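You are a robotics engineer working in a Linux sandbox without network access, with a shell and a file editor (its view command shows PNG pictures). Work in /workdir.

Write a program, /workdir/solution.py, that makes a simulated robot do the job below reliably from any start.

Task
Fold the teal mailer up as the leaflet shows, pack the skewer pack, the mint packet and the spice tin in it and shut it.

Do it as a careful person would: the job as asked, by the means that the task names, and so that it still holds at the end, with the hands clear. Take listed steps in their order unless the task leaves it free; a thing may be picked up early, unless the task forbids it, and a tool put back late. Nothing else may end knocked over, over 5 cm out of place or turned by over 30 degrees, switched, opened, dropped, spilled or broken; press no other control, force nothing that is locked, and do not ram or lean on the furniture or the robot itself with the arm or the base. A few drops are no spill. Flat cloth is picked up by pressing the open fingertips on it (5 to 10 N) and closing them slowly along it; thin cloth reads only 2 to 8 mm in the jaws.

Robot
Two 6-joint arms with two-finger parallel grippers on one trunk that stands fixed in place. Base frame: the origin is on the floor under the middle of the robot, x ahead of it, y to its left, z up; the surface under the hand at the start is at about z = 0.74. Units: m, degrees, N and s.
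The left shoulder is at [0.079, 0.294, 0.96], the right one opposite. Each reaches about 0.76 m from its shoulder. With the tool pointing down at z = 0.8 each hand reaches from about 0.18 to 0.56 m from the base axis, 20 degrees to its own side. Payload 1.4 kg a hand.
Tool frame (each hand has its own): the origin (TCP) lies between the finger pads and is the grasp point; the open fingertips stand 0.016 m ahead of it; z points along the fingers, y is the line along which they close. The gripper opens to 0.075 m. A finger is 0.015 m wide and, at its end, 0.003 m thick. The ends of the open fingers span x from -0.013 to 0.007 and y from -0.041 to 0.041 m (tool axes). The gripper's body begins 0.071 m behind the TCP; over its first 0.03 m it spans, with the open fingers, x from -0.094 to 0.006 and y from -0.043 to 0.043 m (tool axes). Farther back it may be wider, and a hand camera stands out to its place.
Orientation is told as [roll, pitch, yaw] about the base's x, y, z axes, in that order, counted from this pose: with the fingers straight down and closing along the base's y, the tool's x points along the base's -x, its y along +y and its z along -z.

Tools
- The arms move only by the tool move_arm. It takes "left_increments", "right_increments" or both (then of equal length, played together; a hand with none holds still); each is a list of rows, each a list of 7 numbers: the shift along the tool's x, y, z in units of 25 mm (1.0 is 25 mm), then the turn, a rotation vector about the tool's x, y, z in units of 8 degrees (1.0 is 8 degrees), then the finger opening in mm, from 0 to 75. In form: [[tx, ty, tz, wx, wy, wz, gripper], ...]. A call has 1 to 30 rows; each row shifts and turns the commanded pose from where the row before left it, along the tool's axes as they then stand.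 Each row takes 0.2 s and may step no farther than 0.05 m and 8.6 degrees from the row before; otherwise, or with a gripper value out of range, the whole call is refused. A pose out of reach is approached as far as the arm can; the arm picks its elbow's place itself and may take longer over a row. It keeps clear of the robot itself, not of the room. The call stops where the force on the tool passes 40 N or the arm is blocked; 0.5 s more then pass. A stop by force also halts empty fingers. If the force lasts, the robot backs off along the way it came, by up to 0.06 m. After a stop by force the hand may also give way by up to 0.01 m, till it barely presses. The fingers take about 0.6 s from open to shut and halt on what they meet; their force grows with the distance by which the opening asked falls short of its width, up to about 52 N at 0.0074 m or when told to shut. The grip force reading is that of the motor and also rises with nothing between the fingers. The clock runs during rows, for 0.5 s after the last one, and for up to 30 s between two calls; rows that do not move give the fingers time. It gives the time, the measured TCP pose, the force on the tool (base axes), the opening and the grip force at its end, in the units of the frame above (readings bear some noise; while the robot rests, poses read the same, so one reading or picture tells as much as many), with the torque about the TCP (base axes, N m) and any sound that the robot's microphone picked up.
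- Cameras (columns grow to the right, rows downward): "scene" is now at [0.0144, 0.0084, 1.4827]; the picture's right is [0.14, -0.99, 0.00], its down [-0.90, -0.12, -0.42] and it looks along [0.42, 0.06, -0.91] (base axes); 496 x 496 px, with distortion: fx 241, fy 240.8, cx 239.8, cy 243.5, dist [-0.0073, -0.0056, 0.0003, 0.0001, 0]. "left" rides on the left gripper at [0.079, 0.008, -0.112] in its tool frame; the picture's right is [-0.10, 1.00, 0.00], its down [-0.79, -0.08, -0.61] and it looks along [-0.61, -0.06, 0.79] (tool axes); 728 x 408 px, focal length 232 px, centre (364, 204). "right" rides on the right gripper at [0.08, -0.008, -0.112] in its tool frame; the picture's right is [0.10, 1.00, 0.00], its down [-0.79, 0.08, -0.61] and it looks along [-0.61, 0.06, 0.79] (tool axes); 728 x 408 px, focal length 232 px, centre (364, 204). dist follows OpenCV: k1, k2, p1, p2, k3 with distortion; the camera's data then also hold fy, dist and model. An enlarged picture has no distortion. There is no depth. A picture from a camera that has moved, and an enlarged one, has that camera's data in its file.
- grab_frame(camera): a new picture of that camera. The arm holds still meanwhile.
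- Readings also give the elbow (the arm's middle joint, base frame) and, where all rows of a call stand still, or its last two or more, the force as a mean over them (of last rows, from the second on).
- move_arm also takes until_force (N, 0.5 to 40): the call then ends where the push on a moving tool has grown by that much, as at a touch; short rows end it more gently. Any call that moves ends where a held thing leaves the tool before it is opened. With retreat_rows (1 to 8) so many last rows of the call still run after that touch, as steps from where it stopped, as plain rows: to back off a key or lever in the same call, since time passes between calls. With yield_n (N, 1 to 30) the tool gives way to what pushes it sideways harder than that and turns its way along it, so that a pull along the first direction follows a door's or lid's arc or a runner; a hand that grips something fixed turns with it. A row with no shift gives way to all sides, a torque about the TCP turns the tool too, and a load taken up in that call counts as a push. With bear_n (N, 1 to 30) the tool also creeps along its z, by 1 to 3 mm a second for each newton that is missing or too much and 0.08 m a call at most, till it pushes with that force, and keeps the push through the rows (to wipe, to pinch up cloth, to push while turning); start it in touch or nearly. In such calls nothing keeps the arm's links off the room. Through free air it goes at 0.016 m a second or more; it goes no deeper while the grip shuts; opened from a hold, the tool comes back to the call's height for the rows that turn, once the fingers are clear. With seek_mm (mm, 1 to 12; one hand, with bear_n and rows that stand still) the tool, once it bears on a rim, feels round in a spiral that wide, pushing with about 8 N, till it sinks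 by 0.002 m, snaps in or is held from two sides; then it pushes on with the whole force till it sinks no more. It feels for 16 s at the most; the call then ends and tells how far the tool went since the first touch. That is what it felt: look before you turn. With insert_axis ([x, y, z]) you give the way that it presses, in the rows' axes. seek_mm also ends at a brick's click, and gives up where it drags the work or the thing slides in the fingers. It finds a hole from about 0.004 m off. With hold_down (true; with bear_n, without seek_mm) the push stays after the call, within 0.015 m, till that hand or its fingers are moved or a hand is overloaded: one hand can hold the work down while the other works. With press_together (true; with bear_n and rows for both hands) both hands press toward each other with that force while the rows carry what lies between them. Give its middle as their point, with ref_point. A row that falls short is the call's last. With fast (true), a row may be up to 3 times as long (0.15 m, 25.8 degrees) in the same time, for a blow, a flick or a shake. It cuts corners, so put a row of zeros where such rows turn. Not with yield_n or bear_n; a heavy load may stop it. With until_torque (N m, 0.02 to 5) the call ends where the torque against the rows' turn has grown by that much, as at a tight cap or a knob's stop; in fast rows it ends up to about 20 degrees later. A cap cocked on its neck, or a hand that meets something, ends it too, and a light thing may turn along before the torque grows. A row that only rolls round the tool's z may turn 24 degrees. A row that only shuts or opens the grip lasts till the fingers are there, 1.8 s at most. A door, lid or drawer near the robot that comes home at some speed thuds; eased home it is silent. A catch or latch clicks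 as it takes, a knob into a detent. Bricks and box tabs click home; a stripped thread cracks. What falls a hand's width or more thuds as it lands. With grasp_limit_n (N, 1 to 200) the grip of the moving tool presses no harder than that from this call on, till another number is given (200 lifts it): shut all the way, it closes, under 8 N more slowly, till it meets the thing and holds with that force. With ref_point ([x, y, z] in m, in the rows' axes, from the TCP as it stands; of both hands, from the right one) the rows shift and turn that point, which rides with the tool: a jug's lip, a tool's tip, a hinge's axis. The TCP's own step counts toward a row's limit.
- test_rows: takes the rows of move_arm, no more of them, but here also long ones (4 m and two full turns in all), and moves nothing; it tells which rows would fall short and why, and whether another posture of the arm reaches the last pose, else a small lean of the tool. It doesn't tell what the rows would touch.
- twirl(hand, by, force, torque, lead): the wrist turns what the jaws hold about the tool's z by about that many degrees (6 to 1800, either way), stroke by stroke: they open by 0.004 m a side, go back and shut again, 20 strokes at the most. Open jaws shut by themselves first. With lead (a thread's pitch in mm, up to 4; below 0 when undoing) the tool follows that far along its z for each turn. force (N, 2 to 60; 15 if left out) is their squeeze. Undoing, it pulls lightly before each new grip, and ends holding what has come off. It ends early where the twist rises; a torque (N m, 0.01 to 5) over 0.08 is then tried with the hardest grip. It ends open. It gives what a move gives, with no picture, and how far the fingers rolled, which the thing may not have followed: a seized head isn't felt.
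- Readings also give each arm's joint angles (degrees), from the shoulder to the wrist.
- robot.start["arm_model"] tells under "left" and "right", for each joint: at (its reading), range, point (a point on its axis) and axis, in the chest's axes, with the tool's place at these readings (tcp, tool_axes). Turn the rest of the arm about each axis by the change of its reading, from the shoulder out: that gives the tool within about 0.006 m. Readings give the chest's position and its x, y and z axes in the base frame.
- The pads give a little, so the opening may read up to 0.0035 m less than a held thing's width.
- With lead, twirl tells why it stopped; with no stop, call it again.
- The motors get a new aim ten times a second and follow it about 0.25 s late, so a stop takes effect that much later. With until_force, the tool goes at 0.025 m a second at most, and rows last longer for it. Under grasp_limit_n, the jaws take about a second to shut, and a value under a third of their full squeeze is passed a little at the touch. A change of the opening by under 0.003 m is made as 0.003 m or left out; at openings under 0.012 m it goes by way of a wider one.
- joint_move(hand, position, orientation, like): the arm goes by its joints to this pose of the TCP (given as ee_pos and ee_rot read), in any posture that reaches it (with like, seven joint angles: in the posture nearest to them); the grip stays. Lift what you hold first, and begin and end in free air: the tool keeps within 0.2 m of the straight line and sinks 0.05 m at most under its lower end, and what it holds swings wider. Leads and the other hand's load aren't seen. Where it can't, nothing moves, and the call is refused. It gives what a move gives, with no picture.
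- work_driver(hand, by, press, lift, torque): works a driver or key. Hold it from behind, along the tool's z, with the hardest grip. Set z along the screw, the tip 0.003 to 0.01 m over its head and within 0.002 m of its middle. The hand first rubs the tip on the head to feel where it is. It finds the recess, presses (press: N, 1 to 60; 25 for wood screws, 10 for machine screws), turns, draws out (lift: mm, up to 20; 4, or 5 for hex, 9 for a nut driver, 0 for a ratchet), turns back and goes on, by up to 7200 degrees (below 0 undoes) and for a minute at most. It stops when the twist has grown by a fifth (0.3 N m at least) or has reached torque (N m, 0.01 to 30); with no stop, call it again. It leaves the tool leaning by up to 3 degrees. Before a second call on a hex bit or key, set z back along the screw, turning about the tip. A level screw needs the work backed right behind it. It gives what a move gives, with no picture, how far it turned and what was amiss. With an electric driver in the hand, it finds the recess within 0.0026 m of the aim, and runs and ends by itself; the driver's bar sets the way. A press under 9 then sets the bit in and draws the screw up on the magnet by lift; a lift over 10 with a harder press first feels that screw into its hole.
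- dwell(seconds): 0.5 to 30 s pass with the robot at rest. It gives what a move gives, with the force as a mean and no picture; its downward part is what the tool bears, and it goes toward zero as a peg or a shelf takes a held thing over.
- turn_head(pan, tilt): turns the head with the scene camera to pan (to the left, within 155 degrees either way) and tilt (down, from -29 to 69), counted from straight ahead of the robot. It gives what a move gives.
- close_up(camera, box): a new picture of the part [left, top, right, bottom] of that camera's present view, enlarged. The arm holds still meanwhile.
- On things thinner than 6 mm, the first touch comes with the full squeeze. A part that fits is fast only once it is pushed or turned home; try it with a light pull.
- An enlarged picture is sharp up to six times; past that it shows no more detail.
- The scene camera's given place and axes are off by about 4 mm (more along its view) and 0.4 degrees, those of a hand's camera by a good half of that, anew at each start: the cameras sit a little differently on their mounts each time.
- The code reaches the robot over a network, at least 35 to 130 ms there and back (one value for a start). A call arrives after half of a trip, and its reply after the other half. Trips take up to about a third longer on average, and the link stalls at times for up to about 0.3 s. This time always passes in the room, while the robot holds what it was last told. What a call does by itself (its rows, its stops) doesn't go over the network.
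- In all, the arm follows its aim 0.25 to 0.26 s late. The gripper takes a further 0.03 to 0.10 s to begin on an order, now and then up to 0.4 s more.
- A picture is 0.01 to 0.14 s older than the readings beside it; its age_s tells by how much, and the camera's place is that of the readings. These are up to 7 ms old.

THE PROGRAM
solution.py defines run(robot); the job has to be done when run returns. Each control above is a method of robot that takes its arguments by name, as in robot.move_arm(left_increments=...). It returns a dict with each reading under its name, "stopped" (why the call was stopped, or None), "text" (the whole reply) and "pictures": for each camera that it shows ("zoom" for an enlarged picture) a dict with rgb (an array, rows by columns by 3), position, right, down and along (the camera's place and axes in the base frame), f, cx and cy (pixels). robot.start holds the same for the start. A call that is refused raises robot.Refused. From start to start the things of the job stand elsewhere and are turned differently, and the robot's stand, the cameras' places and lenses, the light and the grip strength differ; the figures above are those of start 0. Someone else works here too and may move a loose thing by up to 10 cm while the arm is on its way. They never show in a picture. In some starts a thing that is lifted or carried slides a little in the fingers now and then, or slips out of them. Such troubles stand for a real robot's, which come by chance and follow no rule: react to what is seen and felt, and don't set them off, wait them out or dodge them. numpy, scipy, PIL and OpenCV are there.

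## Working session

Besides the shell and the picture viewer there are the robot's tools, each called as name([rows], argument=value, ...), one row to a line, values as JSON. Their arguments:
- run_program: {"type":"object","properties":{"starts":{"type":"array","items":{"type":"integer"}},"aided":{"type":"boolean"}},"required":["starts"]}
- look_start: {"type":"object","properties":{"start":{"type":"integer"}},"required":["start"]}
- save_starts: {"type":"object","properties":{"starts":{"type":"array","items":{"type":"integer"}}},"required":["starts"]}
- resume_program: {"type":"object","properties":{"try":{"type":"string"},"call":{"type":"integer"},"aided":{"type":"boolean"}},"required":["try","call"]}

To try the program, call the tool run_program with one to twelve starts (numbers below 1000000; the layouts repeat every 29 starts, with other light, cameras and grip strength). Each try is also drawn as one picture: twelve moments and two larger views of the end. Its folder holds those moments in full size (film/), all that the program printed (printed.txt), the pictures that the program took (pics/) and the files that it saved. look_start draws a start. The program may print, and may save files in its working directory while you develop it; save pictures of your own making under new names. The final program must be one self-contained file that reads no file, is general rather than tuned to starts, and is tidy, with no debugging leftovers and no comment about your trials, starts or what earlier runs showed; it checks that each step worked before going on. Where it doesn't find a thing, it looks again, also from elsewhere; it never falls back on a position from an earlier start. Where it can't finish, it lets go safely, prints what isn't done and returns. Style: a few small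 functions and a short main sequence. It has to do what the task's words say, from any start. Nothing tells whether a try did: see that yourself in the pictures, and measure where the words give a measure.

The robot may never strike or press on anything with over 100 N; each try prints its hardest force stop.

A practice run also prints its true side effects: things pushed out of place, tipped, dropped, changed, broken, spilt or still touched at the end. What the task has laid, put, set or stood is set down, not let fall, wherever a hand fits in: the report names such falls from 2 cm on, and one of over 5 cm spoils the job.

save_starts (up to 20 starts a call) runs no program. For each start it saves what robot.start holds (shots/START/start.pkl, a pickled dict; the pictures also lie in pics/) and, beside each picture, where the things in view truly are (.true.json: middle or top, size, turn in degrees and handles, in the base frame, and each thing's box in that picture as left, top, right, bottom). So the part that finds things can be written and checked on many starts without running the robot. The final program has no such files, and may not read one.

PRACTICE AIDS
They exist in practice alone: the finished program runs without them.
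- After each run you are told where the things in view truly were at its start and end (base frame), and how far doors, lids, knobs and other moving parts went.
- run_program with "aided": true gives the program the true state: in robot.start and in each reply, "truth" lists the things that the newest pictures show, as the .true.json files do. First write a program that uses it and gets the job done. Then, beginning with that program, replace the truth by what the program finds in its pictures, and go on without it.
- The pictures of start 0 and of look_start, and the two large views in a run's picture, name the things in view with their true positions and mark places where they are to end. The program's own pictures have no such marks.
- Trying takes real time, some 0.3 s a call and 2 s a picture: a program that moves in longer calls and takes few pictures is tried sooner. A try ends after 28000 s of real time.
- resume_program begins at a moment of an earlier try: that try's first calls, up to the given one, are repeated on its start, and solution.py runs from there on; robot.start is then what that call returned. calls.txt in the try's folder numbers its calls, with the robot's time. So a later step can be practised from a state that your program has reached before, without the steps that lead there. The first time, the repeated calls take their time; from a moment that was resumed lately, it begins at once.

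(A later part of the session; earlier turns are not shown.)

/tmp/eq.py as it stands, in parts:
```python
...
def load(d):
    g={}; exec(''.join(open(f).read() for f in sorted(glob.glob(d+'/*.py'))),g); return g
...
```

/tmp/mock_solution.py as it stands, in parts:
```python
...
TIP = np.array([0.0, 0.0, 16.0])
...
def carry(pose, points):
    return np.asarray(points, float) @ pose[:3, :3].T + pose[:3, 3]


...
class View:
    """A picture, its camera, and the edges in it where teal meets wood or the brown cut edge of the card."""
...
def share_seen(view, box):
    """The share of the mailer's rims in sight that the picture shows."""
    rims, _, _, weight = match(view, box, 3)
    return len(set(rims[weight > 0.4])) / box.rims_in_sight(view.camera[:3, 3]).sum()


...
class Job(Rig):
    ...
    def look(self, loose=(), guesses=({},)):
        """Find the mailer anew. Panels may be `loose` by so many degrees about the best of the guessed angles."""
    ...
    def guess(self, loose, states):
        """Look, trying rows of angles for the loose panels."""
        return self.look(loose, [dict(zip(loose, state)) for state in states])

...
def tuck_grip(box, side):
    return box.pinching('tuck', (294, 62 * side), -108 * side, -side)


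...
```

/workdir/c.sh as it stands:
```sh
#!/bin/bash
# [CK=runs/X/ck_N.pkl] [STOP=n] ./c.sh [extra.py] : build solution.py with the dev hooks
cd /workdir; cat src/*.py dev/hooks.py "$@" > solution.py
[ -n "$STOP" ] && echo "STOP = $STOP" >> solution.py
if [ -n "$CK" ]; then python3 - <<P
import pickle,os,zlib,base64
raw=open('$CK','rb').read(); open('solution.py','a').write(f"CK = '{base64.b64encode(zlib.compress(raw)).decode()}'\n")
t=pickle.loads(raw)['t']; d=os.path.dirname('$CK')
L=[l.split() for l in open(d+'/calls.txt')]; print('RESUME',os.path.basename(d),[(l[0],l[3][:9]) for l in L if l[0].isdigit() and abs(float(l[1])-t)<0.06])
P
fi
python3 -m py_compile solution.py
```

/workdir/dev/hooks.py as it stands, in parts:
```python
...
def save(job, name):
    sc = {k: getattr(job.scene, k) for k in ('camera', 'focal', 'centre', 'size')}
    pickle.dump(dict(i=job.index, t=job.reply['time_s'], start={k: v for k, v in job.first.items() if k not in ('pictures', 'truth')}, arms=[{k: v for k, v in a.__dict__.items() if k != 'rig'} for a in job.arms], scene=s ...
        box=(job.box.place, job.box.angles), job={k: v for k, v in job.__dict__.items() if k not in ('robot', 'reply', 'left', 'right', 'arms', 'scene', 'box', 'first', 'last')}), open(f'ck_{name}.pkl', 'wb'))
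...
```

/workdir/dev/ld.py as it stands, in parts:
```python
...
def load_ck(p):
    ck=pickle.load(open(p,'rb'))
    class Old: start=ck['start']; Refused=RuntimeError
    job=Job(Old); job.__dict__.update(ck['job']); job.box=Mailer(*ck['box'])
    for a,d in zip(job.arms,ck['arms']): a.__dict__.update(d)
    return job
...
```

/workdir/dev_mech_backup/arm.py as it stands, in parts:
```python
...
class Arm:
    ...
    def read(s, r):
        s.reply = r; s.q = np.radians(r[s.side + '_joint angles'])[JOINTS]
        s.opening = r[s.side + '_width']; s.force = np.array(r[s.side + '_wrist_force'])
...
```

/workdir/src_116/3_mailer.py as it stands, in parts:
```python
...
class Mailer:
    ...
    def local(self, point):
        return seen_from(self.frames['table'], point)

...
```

View /tmp/m.png

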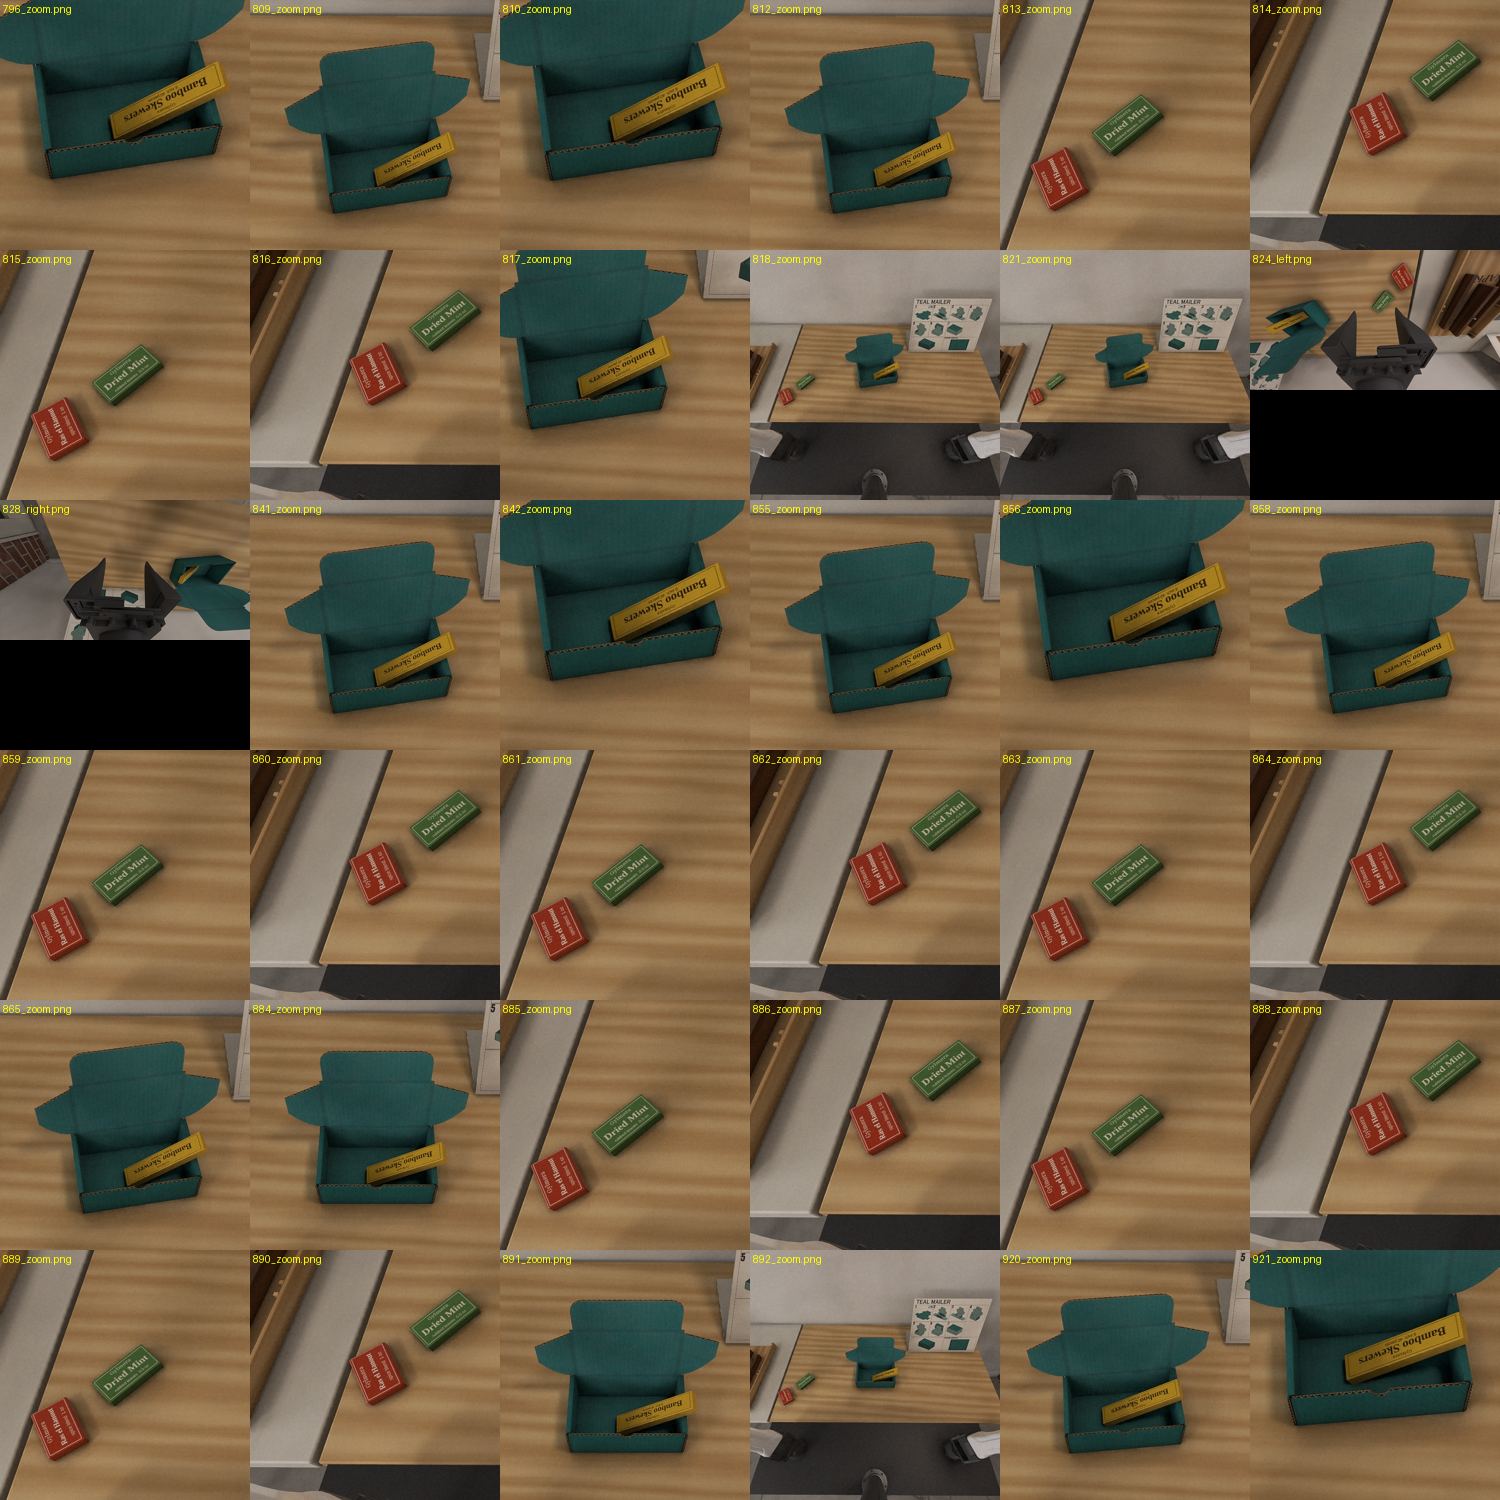

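View /tmp/n.png

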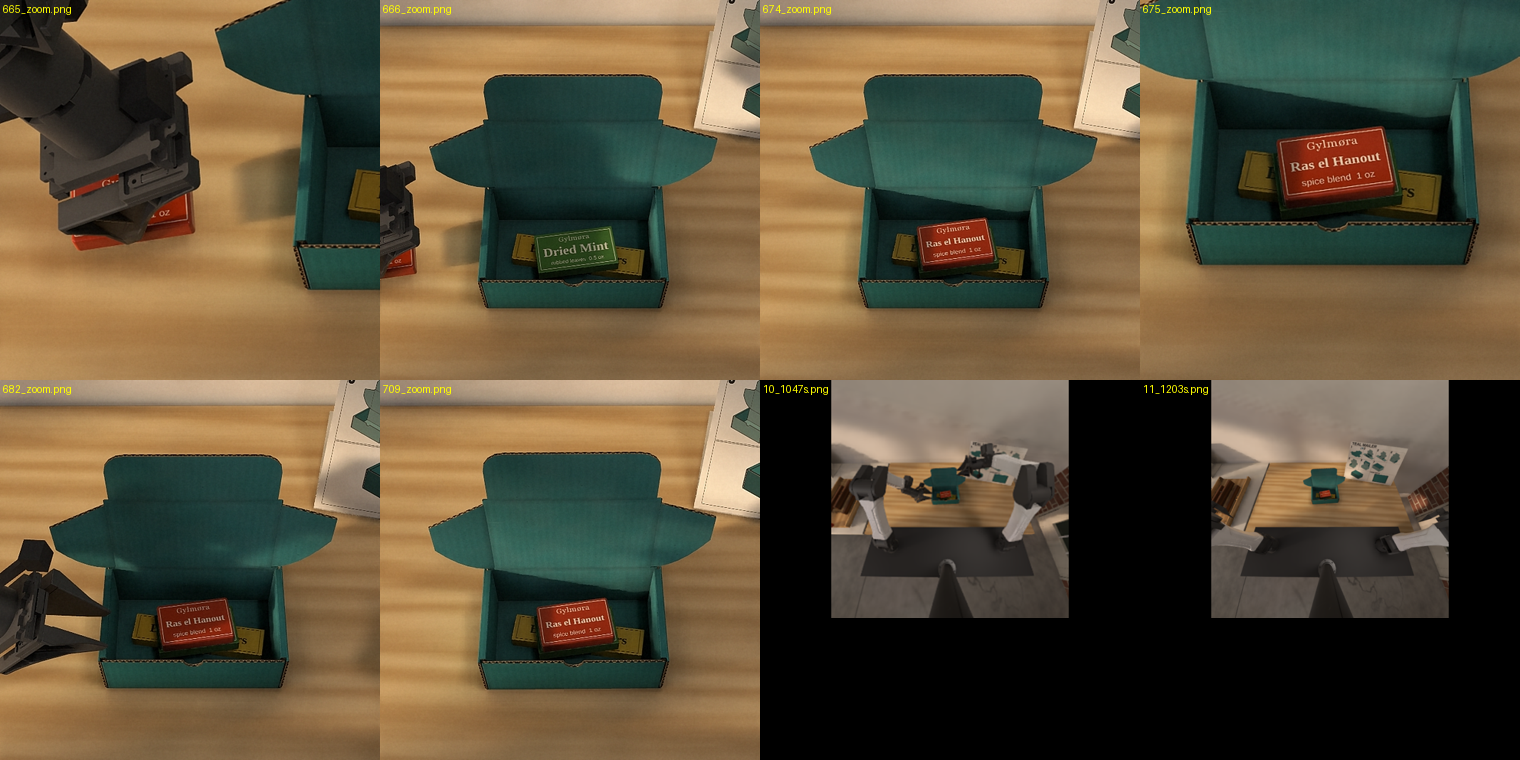

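```bash
cd /workdir; for k in take_tuck fold_front_wall fold_back_wall; do echo $k; grep -h "pinch:[0-9]*<$k" runs/{10,11}*/log.txt | grep -o " w[0-9-]* " | sort | uniq -c | tr '\n' ' '; echo; done; grep -h "pinch:[0-9]*<take_tuck" runs/111*/log.txt | cut -c1-110 | head -20; grep -h "LOOK fold_tuck" runs/111*/log.txt | sed 's/.*\(d[-0-9,]*\).*\(lid=[^ ]*\)\? *\(tuck=[^ ]*\)\?.*|.*/&/' | grep -o "d[-0-9]*,[-0-9,]*\|lid=[^ ]*\|tuck=[^ ]*\|back=[^ ]*" | tr '\n' ' '; echo; awk '$1>=655 && $1<=695' runs/116_start249/calls.txt | tr '\n' ';'; python3 -c "
from PIL import Image
Image.open('/workdir/runs/116_start249/film/10_1047s.png').crop((170,100,400,280)).resize((1150,900),Image.LANCZOS).save('/tmp/m.png')"
```

```text
take_tuck
     55  w2  
fold_front_wall
     20  w2        1  w3  
fold_back_wall
      3  w0       23  w2        1  w3  
  1284 pinch:301<take_tuck:1652 R p63,-62,235 e0,0,1 w2 F-2,-2,2 | back=90
  1326 pinch:301<take_tuck:1652 R p17,-62,209 e-3,0,0 w2 F3,0,0 |
  1374 pinch:301<take_tuck:1652 L p20,61,210 e0,-1,0 w2 F0,0,2 | tuck=62
  993 pinch:301<take_tuck:1652 R p68,-62,232 e2,0,-2 w2 F-6,0,0 | lid=-1 tuck=2
  1036 pinch:301<take_tuck:1652 R p25,-62,212 e1,0,1 w2 F-5,-2,1 |
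  1118 pinch:301<take_tuck:1652 L p24,62,212 e-1,0,0 w2 F-2,2,5 |
  1184 pinch:301<take_tuck:1652 R p59,-61,232 e0,1,-2 w2 F-6,0,0 |
  1226 pinch:301<take_tuck:1652 R p15,-61,210 e0,1,1 w2 F-4,-3,2 |
  1301 pinch:301<take_tuck:1652 L p19,61,209 e1,-1,0 w2 F-5,3,3 |
  984 pinch:301<take_tuck:1652 R p67,-63,235 e1,-1,1 w2 F0,2,0 |
  1028 pinch:301<take_tuck:1652 R p23,-61,213 e2,1,2 w2 F-2,0,0 | tuck=61
  1106 pinch:301<take_tuck:1652 L p23,62,212 e1,0,0 w2 F-7,2,1 |
  928 pinch:301<take_tuck:1652 R p63,-61,234 e1,1,0 w2 F9,-2,1 | lid=-1 tuck=2
  971 pinch:301<take_tuck:1652 R p18,-61,211 e0,1,1 w2 F-7,0,4 |
  1054 pinch:301<take_tuck:1652 L p19,61,209 e-2,-1,0 w2 F0,0,3 |
  1164 pinch:301<take_tuck:1652 R p65,-62,234 e1,0,0 w2 F12,-2,0 | tuck=2
  1209 pinch:301<take_tuck:1652 R p18,-61,209 e-1,1,-1 w2 F2,1,3 | miy=-4
  1288 pinch:301<take_tuck:1652 L p22,62,211 e0,0,2 w2 F-5,2,2 |
  952 pinch:301<take_tuck:1652 R p62,-63,233 e-1,-1,-1 w2 F-7,0,0 | back=90
  993 pinch:301<take_tuck:1652 R p21,-62,212 e1,0,2 w2 F-7,-4,3 |
d-3,1,0 back=90 d-6,-2,0 back=88 d9,1,0 back=90 d-9,-2,-1 back=90 lid=-4(-2) d6,-7,0 back=90 lid=-3(-0) d-8,-7,0 back=90 lid=-3 d3,4,0 back=89 d2,1,-1 back=91 d-2,6,1 back=89 d1,7,1 back=88 
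655 959.6 s move_arm;656 960.8 s move_arm;657 961.7 s move_arm;658 962.9 s move_arm;659 963.8 s move_arm;660 964.8 s move_arm;661 966.1 s move_arm;662 967.1 s move_arm;663 968.2 s move_arm;664 969.2 s move_arm;665 970.3 s move_arm;666 973.2 s move_arm;667 976.4 s move_arm;668 977.9 s move_arm;669 978.7 s move_arm;670 979.4 s move_arm;671 981.6 s move_arm;672 981.6 s close_up;673 985.3 s move_arm;674 987.1 s move_arm;675 987.9 s move_arm;676 988.6 s move_arm;677 989.4 s move_arm;678 990.1 s move_arm;679 990.8 s move_arm;680 991.6 s move_arm;681 992.3 s move_arm;682 993.9 s move_arm;683 994.8 s move_arm;684 996.6 s move_arm;685 997.6 s move_arm;686 998.7 s move_arm;687 999.7 s move_arm;688 1000.6 s move_arm;689 1001.6 s move_arm;690 1002.5 s move_arm;691 1003.5 s move_arm;692 1004.4 s move_arm;693 1006.0 s move_arm;694 1006.9 s move_arm;695 1008.3 s move_arm;
```

View /tmp/m.png

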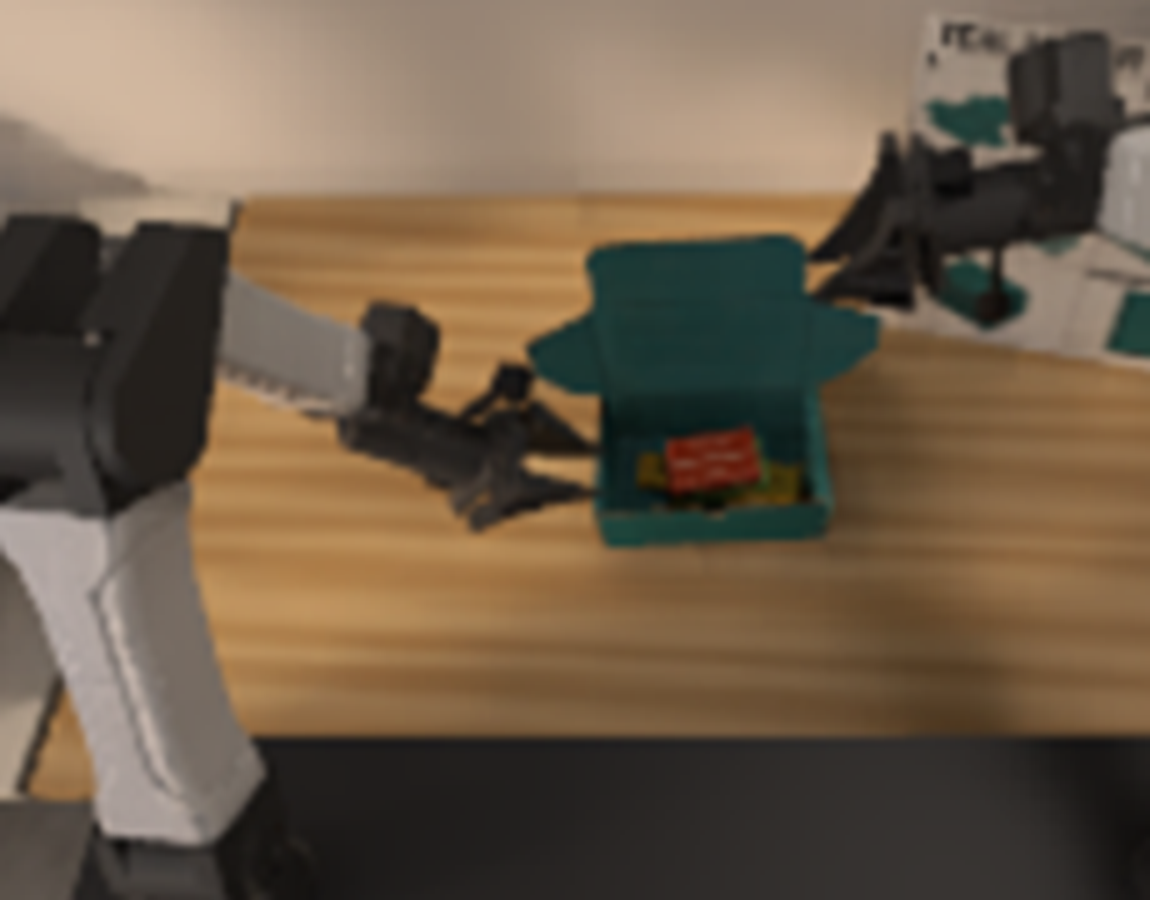

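```bash
cd /workdir; STOP=15 ./c.sh
```

```text
(no output)
```

run_program(starts=[249,238], aided=true)

```text
start 249: the program ran to its end; ended at 953 s after 634 calls; force stops 1, the hardest at 40 N; side effects: none; picture: runs/117_start249/film.png
truly, at the start (base frame, m): teal mailer middle [0.267, -0.015, 0.741], turned -76.0 degrees; skewer pack middle [0.233, -0.336, 0.748], turned 104.0 degrees; teal mailer inside top [0.271, -0.014, 0.743], turned -76.0 degrees; mint packet middle [0.413, 0.429, 0.748], turned -60.0 degrees; spice tin middle [0.525, 0.232, 0.748], turned 63.0 degrees; teal mailer right outer wall middle [0.301, -0.15, 0.741], turned to 0.0 degrees (shut 90.0, open 0.0); teal mailer front wall middle [0.173, -0.038, 0.741], turned to 0.0 degrees (shut 90.0, open 0.0); teal mailer back wall middle [0.361, 0.009, 0.741], turned to -0.0 degrees (shut 90.0, open 0.0); teal mailer right front ear middle [0.205, -0.162, 0.741], turned to -0.0 degrees (shut 90.0, open 0.0); teal mailer right wall top middle [0.31, -0.187, 0.741], turned to 0.0 degrees (shut 90.0, open 0.0); teal mailer right back ear middle [0.391, -0.116, 0.741], turned to 0.0 degrees (shut 90.0, open 0.0); teal mailer left back ear middle [0.329, 0.132, 0.741], turned to 0.0 degrees (shut 90.0, open 0.0); teal mailer right inner wall middle [0.319, -0.225, 0.741], turned to 0.0 degrees (shut 90.0, open 0.0); teal mailer left wall top middle [0.224, 0.158, 0.741], turned to 0.0 degrees (shut 90.0, open 0.0); teal mailer left outer wall middle [0.234, 0.12, 0.741], turned to 0.0 degrees (shut 90.0, open 0.0); teal mailer left inner wall middle [0.215, 0.195, 0.741], turned to 0.0 degrees (shut 90.0, open 0.0)
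truly, at the end (base frame, m): teal mailer middle [0.437, 0.0, 0.741], turned -88.0 degrees; skewer pack middle [0.435, -0.007, 0.751], turned -97.0 degrees; teal mailer inside top [0.441, 0.0, 0.743], turned -88.0 degrees; mint packet middle [0.434, -0.002, 0.767], turned -79.0 degrees; spice tin middle [0.435, -0.005, 0.783], turned -80.0 degrees; teal mailer left lid wing middle [0.487, 0.12, 0.873], turned to 11.4 degrees (shut 90.0, open 0.0); teal mailer right lid wing middle [0.499, -0.117, 0.873], turned to -0.3 degrees (shut 90.0, open 0.0); teal mailer right wall top middle [0.44, -0.1, 0.813], turned to 82.7 degrees (shut 90.0, open 0.0); teal mailer left wall top middle [0.434, 0.1, 0.813], turned to 88.9 degrees (shut 90.0, open 0.0); teal mailer right front ear middle [0.406, -0.101, 0.776], turned to 89.6 degrees (shut 90.0, open 0.0); teal mailer right outer wall middle [0.44, -0.104, 0.777], turned to 89.7 degrees (shut 90.0, open 0.0); teal mailer left front ear middle [0.4, 0.099, 0.776], turned to 89.8 degrees (shut 90.0, open 0.0); teal mailer right inner wall middle [0.44, -0.096, 0.778], turned to 96.6 degrees (shut 90.0, open 0.0); teal mailer left outer wall middle [0.434, 0.103, 0.777], turned to 89.6 degrees (shut 90.0, open 0.0); teal mailer left inner wall middle [0.434, 0.096, 0.778], turned to 90.5 degrees (shut 90.0, open 0.0); teal mailer right back ear middle [0.473, -0.099, 0.775], turned to 89.6 degrees (shut 90.0, open 0.0)
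truly, parts that move: teal mailer right outer wall turns from 90 (shut) to 0 (open) degrees: 0 at the start, 0 to 90.4 on the way, 89.7 at the end; teal mailer front wall turns from 90 (shut) to 0 (open) degrees: 0 at the start, 0 to 141.1 on the way, 89.4 at the end; teal mailer back wall turns from 90 (shut) to 0 (open) degrees: -0 at the start, -0 to 145.6 on the way, 90.8 at the end; teal mailer right front ear turns from 90 (shut) to 0 (open) degrees: -0 at the start, -10 to 156.3 on the way, 89.6 at the end; teal mailer right wall top turns from 90 (shut) to 0 (open) degrees: 0 at the start, -0.2 to 99.7 on the way, 82.7 at the end; teal mailer right back ear turns from 90 (shut) to 0 (open) degrees: 0 at the start, -21 to 155.3 on the way, 89.6 at the end; teal mailer left back ear turns from 90 (shut) to 0 (open) degrees: 0 at the start, -21 to 158.4 on the way, 89.8 at the end; teal mailer right inner wall turns from 90 (shut) to 0 (open) degrees: 0 at the start, 0 to 110 on the way, 96.6 at the end
Not done: fold the left wing, fold the right wing, shut the lid

start 238: the program ran to its end; ended at 1077 s after 694 calls; force stops 0; side effects: none; picture: runs/117_start238/film.png
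truly, at the start (base frame, m): teal mailer middle [0.46, -0.041, 0.741], turned 80.0 degrees; skewer pack middle [0.382, -0.5, 0.748], turned -1.0 degrees; teal mailer inside top [0.456, -0.041, 0.743], turned 80.0 degrees; mint packet middle [0.421, 0.279, 0.748], turned -42.0 degrees; spice tin middle [0.278, 0.358, 0.748], turned 36.0 degrees; teal mailer left back ear middle [0.343, -0.149, 0.741], turned to 0.0 degrees (shut 90.0, open 0.0); teal mailer left lid wing middle [0.249, -0.123, 0.741], turned to 0.0 degrees (shut 90.0, open 0.0); teal mailer back wall middle [0.365, -0.024, 0.741], turned to -0.0 degrees (shut 90.0, open 0.0); teal mailer lid middle [0.271, -0.006, 0.741], turned to -0.0 degrees (shut 90.0, open 0.0); teal mailer left outer wall middle [0.435, -0.178, 0.741], turned to 0.0 degrees (shut 90.0, open 0.0); teal mailer right lid wing middle [0.292, 0.11, 0.741], turned to 0.0 degrees (shut 90.0, open 0.0); teal mailer left wall top middle [0.428, -0.216, 0.741], turned to 0.0 degrees (shut 90.0, open 0.0); teal mailer left inner wall middle [0.421, -0.254, 0.741], turned to 0.0 degrees (shut 90.0, open 0.0); teal mailer right back ear middle [0.389, 0.102, 0.741], turned to 0.0 degrees (shut 90.0, open 0.0); teal mailer tuck flap middle [0.181, 0.01, 0.741], turned to -0.0 degrees (shut 90.0, open 0.0); teal mailer right outer wall middle [0.485, 0.095, 0.741], turned to 0.0 degrees (shut 90.0, open 0.0)
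truly, at the end (base frame, m): teal mailer middle [0.444, -0.005, 0.741], turned -89.0 degrees; skewer pack middle [0.443, -0.011, 0.751], turned 82.0 degrees; teal mailer inside top [0.448, -0.005, 0.743], turned -89.0 degrees; mint packet middle [0.443, 0.001, 0.767], turned -80.0 degrees; spice tin middle [0.441, -0.004, 0.783], turned -80.0 degrees; teal mailer left lid wing middle [0.496, 0.114, 0.873], turned to 11.0 degrees (shut 90.0, open 0.0); teal mailer right wall top middle [0.445, -0.105, 0.813], turned to 87.1 degrees (shut 90.0, open 0.0); teal mailer right lid wing middle [0.504, -0.123, 0.873], turned to 0.3 degrees (shut 90.0, open 0.0); teal mailer left wall top middle [0.442, 0.095, 0.813], turned to 85.0 degrees (shut 90.0, open 0.0); teal mailer right front ear middle [0.411, -0.105, 0.776], turned to 89.5 degrees (shut 90.0, open 0.0); teal mailer right outer wall middle [0.445, -0.108, 0.777], turned to 89.6 degrees (shut 90.0, open 0.0); teal mailer left front ear middle [0.408, 0.095, 0.776], turned to 89.7 degrees (shut 90.0, open 0.0); teal mailer right inner wall middle [0.445, -0.101, 0.778], turned to 92.3 degrees (shut 90.0, open 0.0); teal mailer left outer wall middle [0.442, 0.099, 0.777], turned to 89.6 degrees (shut 90.0, open 0.0); teal mailer left inner wall middle [0.442, 0.092, 0.778], turned to 94.4 degrees (shut 90.0, open 0.0); teal mailer right back ear middle [0.479, -0.104, 0.775], turned to 89.6 degrees (shut 90.0, open 0.0)
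truly, parts that move: teal mailer left back ear turns from 90 (shut) to 0 (open) degrees: 0 at the start, -21.3 to 154.2 on the way, 89.6 at the end; teal mailer left lid wing turns from 90 (shut) to 0 (open) degrees: 0 at the start, 0 to 28.9 on the way, 11 at the end; teal mailer back wall turns from 90 (shut) to 0 (open) degrees: -0 at the start, -0 to 145.5 on the way, 90.6 at the end; teal mailer lid turns from 90 (shut) to 0 (open) degrees: -0 at the start, -11.2 to 6.9 on the way, 1.4 at the end; teal mailer left outer wall turns from 90 (shut) to 0 (open) degrees: 0 at the start, -0.1 to 90.8 on the way, 89.6 at the end; teal mailer right lid wing turns from 90 (shut) to 0 (open) degrees: 0 at the start, 0 to 0.6 on the way, 0.3 at the end; teal mailer left wall top turns from 90 (shut) to 0 (open) degrees: 0 at the start, -0.1 to 85.8 on the way, 85 at the end; teal mailer left inner wall turns from 90 (shut) to 0 (open) degrees: 0 at the start, 0 to 109.4 on the way, 94.4 at the end
Not done: fold the left wing, fold the right wing, shut the lid
```

```bash
cd /workdir; for s in 249 238; do grep ERRORS runs/117_start$s/log.txt; grep -n "TROUBLE" runs/117_start$s/log.txt | cut -c1-150; sed -n '/STEP 14/,$p' runs/117_start$s/log.txt | grep "LOOK\|take_tuck" | sed 's/r[FBOTI][A-Z]*=[-0-9()]* //g; s/l[FBOTI][A-Z]*=[-0-9()]* //g' | cut -c1-200; done; grep "LOOK" runs/117_start249/log.txt | grep -o " d[-0-9]*,[-0-9,]*" | tr '\n' ' '
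```

```text
ERRORS [ 0.5 -0.8  0.4  1.9  2.7 -0.8] [  6.2 -11.1  -3.5] [-0.7 -1.2  1.3  2.4 -1.2  0.2] [12.6 -2.9 -5.5] edge 196.0
916 LOOK fold_tuck:1663 [429.9  -3.   -0. ] d-3,-5,0 front=91 back=89 lW=12 | 
  920 take_tuck:1654<fold_tuck:1668 R p75,-135,255 e8,-1,-2 w32 F-9,2,-2 |
  922 reach:267<take_tuck:1655 R p65,-61,233 e-2,1,0 w32 F11,-2,0 |
  922 reach:275<take_tuck:1655 R p67,-62,233 e0,0,-1 w32 F12,-1,0 |
  924 pinch:301<take_tuck:1656 R p67,-61,233 e0,1,-1 w2 F10,-2,-1 | lid=-1
953 LOOK check_tuck:1679 [434.2  -4.6   1.8] d-3,-5,0 front=91 back=90 tuck=60 lW=10 | 
ERRORS [-0.2 -0.  -0.6  1.9 -1.1  2.1] [-1.3  4.1 -3.9] [-0.6  0.  -0.  -3.  -0.2 -0.8] [-22.4   4.7   0.5] edge 192.0
1035 LOOK fold_tuck:1663 [432.2  -1.   -0.8] d-9,1,-1 front=91 back=89 lW=11 | 
  1039 take_tuck:1654<fold_tuck:1668 R p67,-136,253 e1,-3,-4 w32 F-12,3,-3 |
  1041 reach:267<take_tuck:1655 R p64,-63,232 e-2,-1,-2 w32 F12,-2,0 |
  1042 reach:275<take_tuck:1655 R p68,-62,234 e2,0,0 w32 F10,-3,0 |
  1043 reach:275<take_tuck:1655 R p65,-63,236 e-1,-1,2 w32 F6,1,-1 |
  1044 reach:275<take_tuck:1655 R p66,-61,236 e1,1,2 w32 F-3,-2,2 |
  1045 reach:275<take_tuck:1655 R p67,-63,232 e1,-1,-2 w32 F1,1,3 |
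  1046 reach:275<take_tuck:1655 R p66,-62,233 e0,0,-1 w32 F4,-1,-3 |
  1047 pinch:301<take_tuck:1656 R p64,-62,234 e-1,0,0 w2 F-3,1,-1 |
1076 LOOK check_tuck:1679 [434.1  -3.6   0.5] d-10,1,-1 front=91 back=90 lid=3 tuck=61 lW=10 | 
 d-1,-5,0  d-1,-5,0  d-1,-5,0  d-1,-5,0  d-1,-5,0  d-2,-6,0  d-2,-6,0  d-1,-5,0  d-1,-5,0  d-1,-5,0  d-2,-5,0  d-3,-5,0  d-1,-5,0  d-1,-5,0  d-1,-5,0  d-1,-5,0  d-1,-6,0  d-2,-5,0  d-2,-5,0  d-1,-5,0  d-1,-5,0  d-1,-5,0  d-1,-5,0  d-1,-5,0  d-2,-5,0  d-2,-5,0  d-3,-5,0  d-3,-5,0  d-3,-5,0  d-3,-5,0  d-3,-5,0  d-3,-5,0  d-3,-5,0  d-3,-5,0  d-3,-5,0  d-3,-5,0  d-3,-5,0  d-3,-5,0 
```

```bash
cd /workdir; cat src/4_vision.py
```

```text
# ---------------------------------------------------------------- pictures

CELL = 4.0
CHART = np.stack(np.meshgrid(np.arange(100, 900, CELL), np.arange(-760, 760, CELL), TABLE, indexing='ij'), -1)[:, :, 0]


def cells(points):
    """(column, row) of points on the chart of the table."""
    return ((np.asarray(points)[..., :2] - CHART[0, 0, :2]) / CELL)[..., ::-1]


def stencil(polygons):
    chart = np.zeros(CHART.shape[:2], np.uint8)
    for polygon in polygons:
        cv2.fillPoly(chart, [np.int32(8 * cells(polygon))], 1, shift=3)
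    return chart


def sample(image, pixels):
    pixels = np.float32(pixels).reshape(-1, np.shape(pixels)[-2], 2)
    return cv2.remap(np.float32(image), pixels[..., 0], pixels[..., 1], cv2.INTER_LINEAR).squeeze()


def opened(mask, brush):
    return cv2.morphologyEx(np.uint8(mask), cv2.MORPH_OPEN, brush)


def closed(mask, size):
    return cv2.morphologyEx(np.uint8(mask), cv2.MORPH_CLOSE, np.ones((size, size)))


class View:
    """A picture, its camera, and the edges in it where teal meets wood or the brown cut edge of the card."""

    def __init__(self, picture):
        axes = np.array([picture['right'], picture['down'], picture['along']]).T
        self.camera = frame(1000 * np.array(picture['position']), turning(turn_of(axes)))
        self.focal, self.centre = picture['f'], np.array([picture['cx'], picture['cy']]) - 0.5
        self.size = picture['rgb'].shape[1::-1]
        red, green, blue = np.moveaxis(np.log(cv2.GaussianBlur(np.float32(picture['rgb']), (0, 0), 0.7) + 8), -1, 0)
        self.redness, self.yellowness, self.tealness = red - green, green - blue, blue - red
        self.teal = (self.tealness > 0.22) & (self.redness < -0.15)
        self.wood = (self.yellowness > 0.22) & (self.redness > 0.08)
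        warmth = np.float32(picture['rgb']) @ [1, 0, -1]
        self.edges, self.normals = np.hsplit(np.vstack([self.find_edges(warmth), self.find_cuts()]), 2)

    def find_edges(self, warmth):
        """Points where teal meets something warm, with their outward normals."""
        face = np.uint8(self.teal)
        rows, columns = np.nonzero(face > cv2.erode(face, cv2.getStructuringElement(cv2.MORPH_CROSS, (3, 3))))
        rows, columns = np.r_[0, 0, rows], np.r_[0, 0, columns]
        slope = np.stack(np.gradient(cv2.GaussianBlur(self.tealness, (0, 0), 1.2))[::-1], -1)[rows, columns]
        edges, normals = np.c_[columns, rows], -slope / (np.linalg.norm(slope, axis=1, keepdims=True) + 1e-6)
        warm = np.min([sample(self.tealness, edges + out * normals) for out in (1.8, 3.3)], 0) < -0.3
        warm &= sample(self.tealness, edges + 5 * normals) < 0.1
        outs = np.arange(-1.25, 4, 0.5)
        rise = np.diff([sample(warmth, edges + out * normals) for out in outs], axis=0).clip(0.01) ** 2
        edges = edges + normals * ((outs[1:] - 0.25) @ rise / rise.sum(0))[:, None]
        return np.c_[edges, normals][warm]

    def find_cuts(self):
        """Both flanks of the thin brown lines that the card's cut edges draw on teal."""
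        dy, dx = np.gradient(cv2.GaussianBlur(self.tealness, (0, 0), 1.5))
        (dyy, dxy), dxx = np.gradient(dy), np.gradient(dx, axis=1)
        across = np.arctan2(*(cv2.GaussianBlur(part, (0, 0), 2) for part in (2 * dxy, dxx - dyy))) / 2
        bend = (dxx + dyy) / 2 + np.hypot((dxx - dyy) / 2, dxy)
        off = -(dx * np.cos(across) + dy * np.sin(across)) / np.maximum(bend, 0.025)
        found = (bend > 0.025) & (np.abs(off) < 0.5)
        found[0, :2] = True
        normals = np.c_[np.cos(across[found]), np.sin(across[found])]
        middles = np.argwhere(found)[:, ::-1] + off[found, None] * normals
        flanks = np.min([sample(self.tealness, middles + out * normals) for out in (-4.5, 4.5)], 0)
        cut = flanks > np.maximum(0.2, sample(self.tealness, middles) + 0.2)
        return np.vstack([np.c_[middles - way * self.focal / 560, way][cut] for way in (normals, -normals)])

    def pixels(self, points):
        seen = seen_from(self.camera, points)
        return self.centre + self.focal * seen[..., :2] / np.maximum(seen[..., 2:], 1)

    def ground(self, points, height=0.0):
        """Where the sight lines through points meet the level `height` over the table."""
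        eye = self.camera[:3, 3]
        return eye + (points - eye) * (TABLE + height - eye[2]) / (points[..., 2:] - eye[2])

    def spots(self, pixels, height=0.0):
        return self.ground(carry(self.camera, np.c_[pixels - self.centre, np.full(len(pixels), self.focal)]), height)

    def chart(self, image):
        return sample(image, self.pixels(CHART))


def match(view, box, gate):
    """Pair the picture's edge points with rim points of the mailer that lie within `gate` pixels and run alike.

    Gives the rim points' numbers, the edge points, the rims' normals and each pair's weight."""
    eye = view.camera[:3, 3]
    shown = np.flatnonzero(box.rims_in_sight(eye))
    rim, inside = view.pixels(box.rims(eye)[shown]), view.pixels(box.rims(eye, 1.0)[shown])
    normals = (view.pixels(box.rims(eye, 0, 1.0)[shown]) - rim)[:, ::-1] * [1, -1]
    normals *= np.sign((normals * (rim - inside)).sum(1, keepdims=True))
    normals /= np.linalg.norm(normals, axis=1, keepdims=True) + 1e-9
    reach = gate + 3
    tree = cKDTree(np.c_[rim, reach * normals])
    far, nearest = tree.query(np.c_[view.edges, reach * view.normals], distance_upper_bound=reach)
    nearest, edges = nearest[np.isfinite(far)], view.edges[np.isfinite(far)]
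    miss = ((rim[nearest] - edges) * normals[nearest]).sum(1)
    return shown[nearest], edges, normals[nearest], 1 / (1 + (2.5 * miss / gate) ** 2)


def explained(view, box, gate=3):
    return match(view, box, gate)[3].sum()


def share_seen(view, box):
    """The share of the mailer's rims in sight that the picture shows."""
    rims, _, _, weight = match(view, box, 3)
    return len(set(rims[weight > 0.4])) / box.rims_in_sight(view.camera[:3, 3]).sum()


def likeness(view, box):
    """The edges that the mailer explains, less the wood inside its outline and the teal outside it."""
    shape = np.zeros(view.teal.shape, np.uint8)
    for name in PANELS:
        cv2.fillPoly(shape, [np.int32(8 * view.pixels(box.corners(name)))], 1, shift=3)
    return explained(view, box) - np.count_nonzero(np.where(shape, view.wood, view.teal)) / 8


def align(view, state, guess, spread, gates):
    """Fit numbers to the picture's edges. state(numbers) places the view's camera and gives the mailer.

    Gives the numbers and their covariance."""
    numbers, spread = np.array(guess, float), np.array(spread, float)
    for gate in gates:
        rims, edges, normals, weight = match(view, state(numbers), gate)

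        def misses(trial):
            points = state(trial).rims(view.camera[:3, 3])[rims]
            return ((view.pixels(points) - edges) * normals).sum(1)

        now, weight = misses(numbers), weight / gate ** 2
        slopes = np.array([misses(numbers + change) - now for change in np.diag(spread / 1000)]) * 1000
        covariance = np.linalg.inv(slopes * weight @ slopes.T + np.eye(len(spread)))
        numbers -= spread * (covariance @ (slopes * weight @ now + (numbers - guess) / spread))
    state(numbers)
    return numbers, covariance * np.outer(spread, spread)


def rough_place(view, box, turns):
    """The place at which the mailer's outline covers most teal and least wood."""
    score, found = np.pad(view.chart(1.0 * view.teal - view.wood), 80), []
    for turn in turns:
        trial = box.moved(box.place + [0, 0, turn])
        shape = np.float32(stencil([view.ground(trial.corners(name)) for name in PANELS]))
        _, best, _, (column, row) = cv2.minMaxLoc(cv2.matchTemplate(score, shape, cv2.TM_CCORR))
        found.append((best, *(trial.place + [CELL * (row - 80), CELL * (column - 80), 0])))
    return box.moved(max(found)[1:])


def fit_mailer(view, box, loose):
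    """Fit the mailer's place, and the angles of the `loose` panels, each within about the degrees given."""
    def state(numbers):
        return box.moved(numbers[:3]).bent(dict(zip(loose, numbers[3:])))

    def merit(i, change):
        return explained(view, state(numbers + change * np.eye(len(numbers))[i]), 5) - 4 * (change / spread[i]) ** 2

    numbers, spread = np.r_[box.place, [box.angles[name] for name in loose]], np.r_[20, 20, 8, list(loose.values())]
    numbers = align(view, state, numbers, np.r_[spread[:3], np.minimum(spread[3:], 1)], (12, 8, 5))[0]
    for i in np.flatnonzero(spread[3:] > 3) + 3:
        changes = np.arange(0, 2 * spread[i], 2.5)
        numbers[i] += max(np.r_[changes, -changes[1:]], key=partial(merit, i))
    return state(align(view, state, numbers, np.minimum(spread, 4), (5, 3, 2, 2))[0])


def find_mailer(view, box, loose, turns=range(-30, 31, 6)):
    """The mailer as the view shows it, be it where it was or elsewhere."""
    found, other = fit_mailer(view, box, loose), rough_place(view, box, turns)
    if (np.abs(other.place - found.place) > [12, 12, 6]).any():
        other = fit_mailer(view, other, loose)
        found = other if explained(view, other) > 1.1 * explained(view, found) else found
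    return found.moved([*found.place[:2], wrapped(found.place[2])])


def sight_camera(view, box, guess, spread=(20, 20, 20, 0.1, 0.1, 0.1), gates=(60, 45, 30, 20, 12, 8, 5, 3, 2, 2)):
    """The pose from which a camera truly sees the mailer, and its covariance (in the camera's axes)."""
    def state(six):
        view.camera = guess @ nudge(six)
        return box

    covariance = align(view, state, np.zeros(6), spread, gates)[1]
    return view.camera, covariance


def calibrate(arm, box, shots):
    """Find an arm's errors, and its camera's place on the hand, from (joints, view) shots of the flat blank."""
    mount = np.linalg.inv(arm.forward(shots[0][0])[0]) @ shots[0][1].camera
    spread, unsteady = np.repeat([0.06, 0.06, 15, 2.5, 0.005], 3), np.diag(np.repeat([1.2, 0.004], 3) ** 2)

    def cameras(numbers):
        return [arm.truly(joints, numbers[:9]) @ mount @ nudge(numbers[9:]) for joints, _ in shots]

    def misses(numbers):
        steps = [np.linalg.solve(np.linalg.cholesky(covariance + unsteady), np.concatenate(step_between(seen, camera)))
                 for (seen, covariance), camera in zip(sights, cameras(numbers))]
        return np.concatenate([*steps, numbers / spread])

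    numbers = np.r_[arm.errors, np.zeros(6)]
    for _ in range(2):
        sights = [sight_camera(view, box, camera) for (_, view), camera in zip(shots, cameras(numbers))]
        fit = least_squares(misses, numbers, x_scale=spread, loss='cauchy', f_scale=2.5, max_nfev=25)
        numbers = fit.x
    expect(np.median(np.abs(fit.fun)) < 1.2, f'the {arm.name} camera gives no steady sight of the blank')
    arm.errors, arm.mount = numbers[:9], mount @ nudge(numbers[9:])


def table_top(view, box):
    """The free part of the table, on the chart, and the x of its near edge."""
    coloured = view.chart((view.yellowness > 0.22) | (view.redness > 0.3) | view.teal) > 0.5
    patches = cv2.connectedComponents(opened(closed(coloured, 3), np.ones((15, 15))))[1]
    top = binary_fill_holes(patches == np.median(patches[stencil([box.corners('back')]) > 0]))
    edge = np.median(CHART[top.argmax(0)[top.any(0)], 0, 0]) + 8
    return (closed(top, 21) > 0) & (CHART[..., 0] > edge), edge


GOODS = {'skewer pack': (158, 36, 16), 'mint packet': (95, 52, 16), 'spice tin': (85, 55, 17)}  # in packing order
HIDDEN = 215  # nearer than this, the robot's own body may hide part of a thing


def patches_of(view, name):
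    """The solid patches of a picture that have the colour of one of the goods."""
    mask = {'skewer pack': (view.yellowness > 0.6) & (view.redness > 0.1) & (view.redness < 0.43),
            'mint packet': (view.yellowness > 0.24) & (view.redness < 0.03),
            'spice tin': view.redness > 0.43}[name]
    disc = cv2.getStructuringElement(cv2.MORPH_ELLIPSE, (1 + 2 * int(view.focal / 110),) * 2)
    return opened(binary_fill_holes(closed(opened(mask, np.ones((3, 3))), 7)), disc)


def outline_of(name, place, margin=0):
    half = np.array(GOODS[name][:2]) / 2 + margin
    corners = [(*half * way, 0) for way in ((1, 1), (-1, 1), (-1, -1), (1, -1))]
    return carry(placed([*place[:2], 0], place[2]), corners)


def find_good(view, name, height=0):
    """Places (x, y, heading) of patches with the colour and size of one of the goods, `height` over the table."""
    length, width, thickness = GOODS[name]
    contours = cv2.findContours(patches_of(view, name), cv2.RETR_EXTERNAL, cv2.CHAIN_APPROX_NONE)[0]
    for contour in sorted(contours, key=cv2.contourArea, reverse=True):
        spots = view.spots(contour[:, 0], height + thickness / 2)[:, :2]
        centre, sides, heading = cv2.minAreaRect(np.float32(spots))
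        least = (25, 20) if spots[:, 0].min() < HIDDEN else (length - 11, width - 11)
        if least[0] < max(sides) < length + 19 and least[1] < min(sides) < width + 19:
            yield np.array([*centre, heading + 90 * (sides[1] > sides[0])])
```

```bash
cd /workdir; cat > /tmp/c.py <<'E'
exec(open('/workdir/dev/ld.py').read())
import json
from PIL import Image
job=load_ck('runs/117_start249/ck_14.pkl')
def V(f):
    d=json.load(open(f[:-4]+'.json')); d=d.get('camera',d) if isinstance(d.get('camera'),dict) else d
    v=View({**d,'rgb':np.array(Image.open(f).convert('RGB'))}); v.camera=v.camera@job.eye; return v
P='runs/116_start249/pics/%03d_zoom.png'
print(open(P[:-4]%682+'.json').read()[:400])
A=lambda b:{k:round(v) for k,v in b.angles.items() if k in('back','lid','tuck','front',('wing',1),('wing',-1))}
print(job.box.place,A(job.box))
for n,loose,st in ((666,{},None),(674,{},None),(682,{'lid':4,'tuck':4},None),(709,{'tuck':14,'lid':4},[(70,),(40,),(10,)]),(727,{'lid':4,'tuck':4},None),(754,{'tuck':14,'lid':4},[(70,),(40,),(10,)]),(772,{'lid':4,'tuck':4},None)):
    v=V(P%n); job.close_view=lambda:v; job.overview=lambda:v
    b=job.guess(loose,st) if st else job.look(loose)
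    print(n,b.place,A(b),b.local(carry(tuck_grip(b,-1),TIP)), round(share_seen(v,b),2))
E
python3 /tmp/c.py; grep -n "def pinching" -A14 src/3_mailer.py; grep -n "tuck" src/3_mailer.py
```

```text
{"position": [0.0199, -0.0001, 1.4873], "right": [-0.0007, -1.0, 0.0], "down": [-0.8743, 0.0006, -0.4854], "along": [0.4854, -0.0003, -0.8743], "f": 891.4, "cx": 255.5, "cy": 334.2, "age_s": 0.05}
[430.3  -3.2   0.1] {'front': 91, 'back': 88, 'lid': 1, 'tuck': 0, ('wing', 1): 11, ('wing', -1): 0}
666 [427.4   2.   -0. ] {'front': 90, 'back': 90, 'lid': -1, 'tuck': 0, ('wing', 1): 11, ('wing', -1): 0} [ 60. -62. 234.] 0.63
674 [427.8   2.    0. ] {'front': 91, 'back': 90, 'lid': -2, 'tuck': 0, ('wing', 1): 11, ('wing', -1): 0} [ 59.6 -62.  234. ] 0.64
682 [427.5   2.2  -0.1] {'front': 91, 'back': 90, 'lid': -3, 'tuck': 2, ('wing', 1): 12, ('wing', -1): 0} [ 60.3 -62.  233.9] 0.62
709 [426.8   2.4   0.5] {'front': 91, 'back': 90, 'lid': -4, 'tuck': 2, ('wing', 1): 12, ('wing', -1): 0} [ 63.2 -62.  233.9] 0.63
727 [426.7   2.7   0.4] {'front': 91, 'back': 91, 'lid': -4, 'tuck': 2, ('wing', 1): 12, ('wing', -1): 0} [ 63.8 -62.  233.9] 0.62
754 [427.1   1.7   0.4] {'front': 91, 'back': 90, 'lid': -4, 'tuck': 1, ('wing', 1): 12, ('wing', -1): 0} [ 63.9 -62.  233.9] 0.64
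772 [427.1   1.8   0.4] {'front': 91, 'back': 91, 'lid': -4, 'tuck': 2, ('wing', 1): 12, ('wing', -1): 0} [ 63.9 -62.  233.9] 0.62
108:    def pinching(self, name, point, heading, side=-1):
109-        """The pose with the fingertips on both faces of a panel; `heading` is the fingers' way in the flat blank."""
110-        return self.tool((*point, CARD / 2), level(heading), level(heading + 90 * side), name=name)
111-
112-    def behind(self, name, point, lean, gap):
113-        """The pose with the shut fingertips `gap` off a point of a panel's outer face."""
114-        axes = self.hand(NONE, lean)[:3, :3]
115-        thickness = np.abs(self.way(UP, name) @ axes) @ [6, 3, 0]
116-        return tool(self.point((*point, -gap - thickness), name), axes[:, 2], axes[:, 0])
117-
118-    def astride(self, side, point, tilt, lean, tip=TIP):
119-        """The pose with the jaws across a side wall; the fingers `tilt` toward the base and `lean` toward the lid."""
120-        inward, ahead = np.array([0, -side * sin(tilt), -cos(tilt)]), level(0)
121-        return self.tool(point, cos(lean) * inward + sin(lean) * ahead, sin(lean) * inward - cos(lean) * ahead, tip)
122-
43:        'tuck': Panel('lid', (252, 0), mirrored([(252, 87.5), (300, 87.5), (310, 83), (316, 76), (318, 67)]))}
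```

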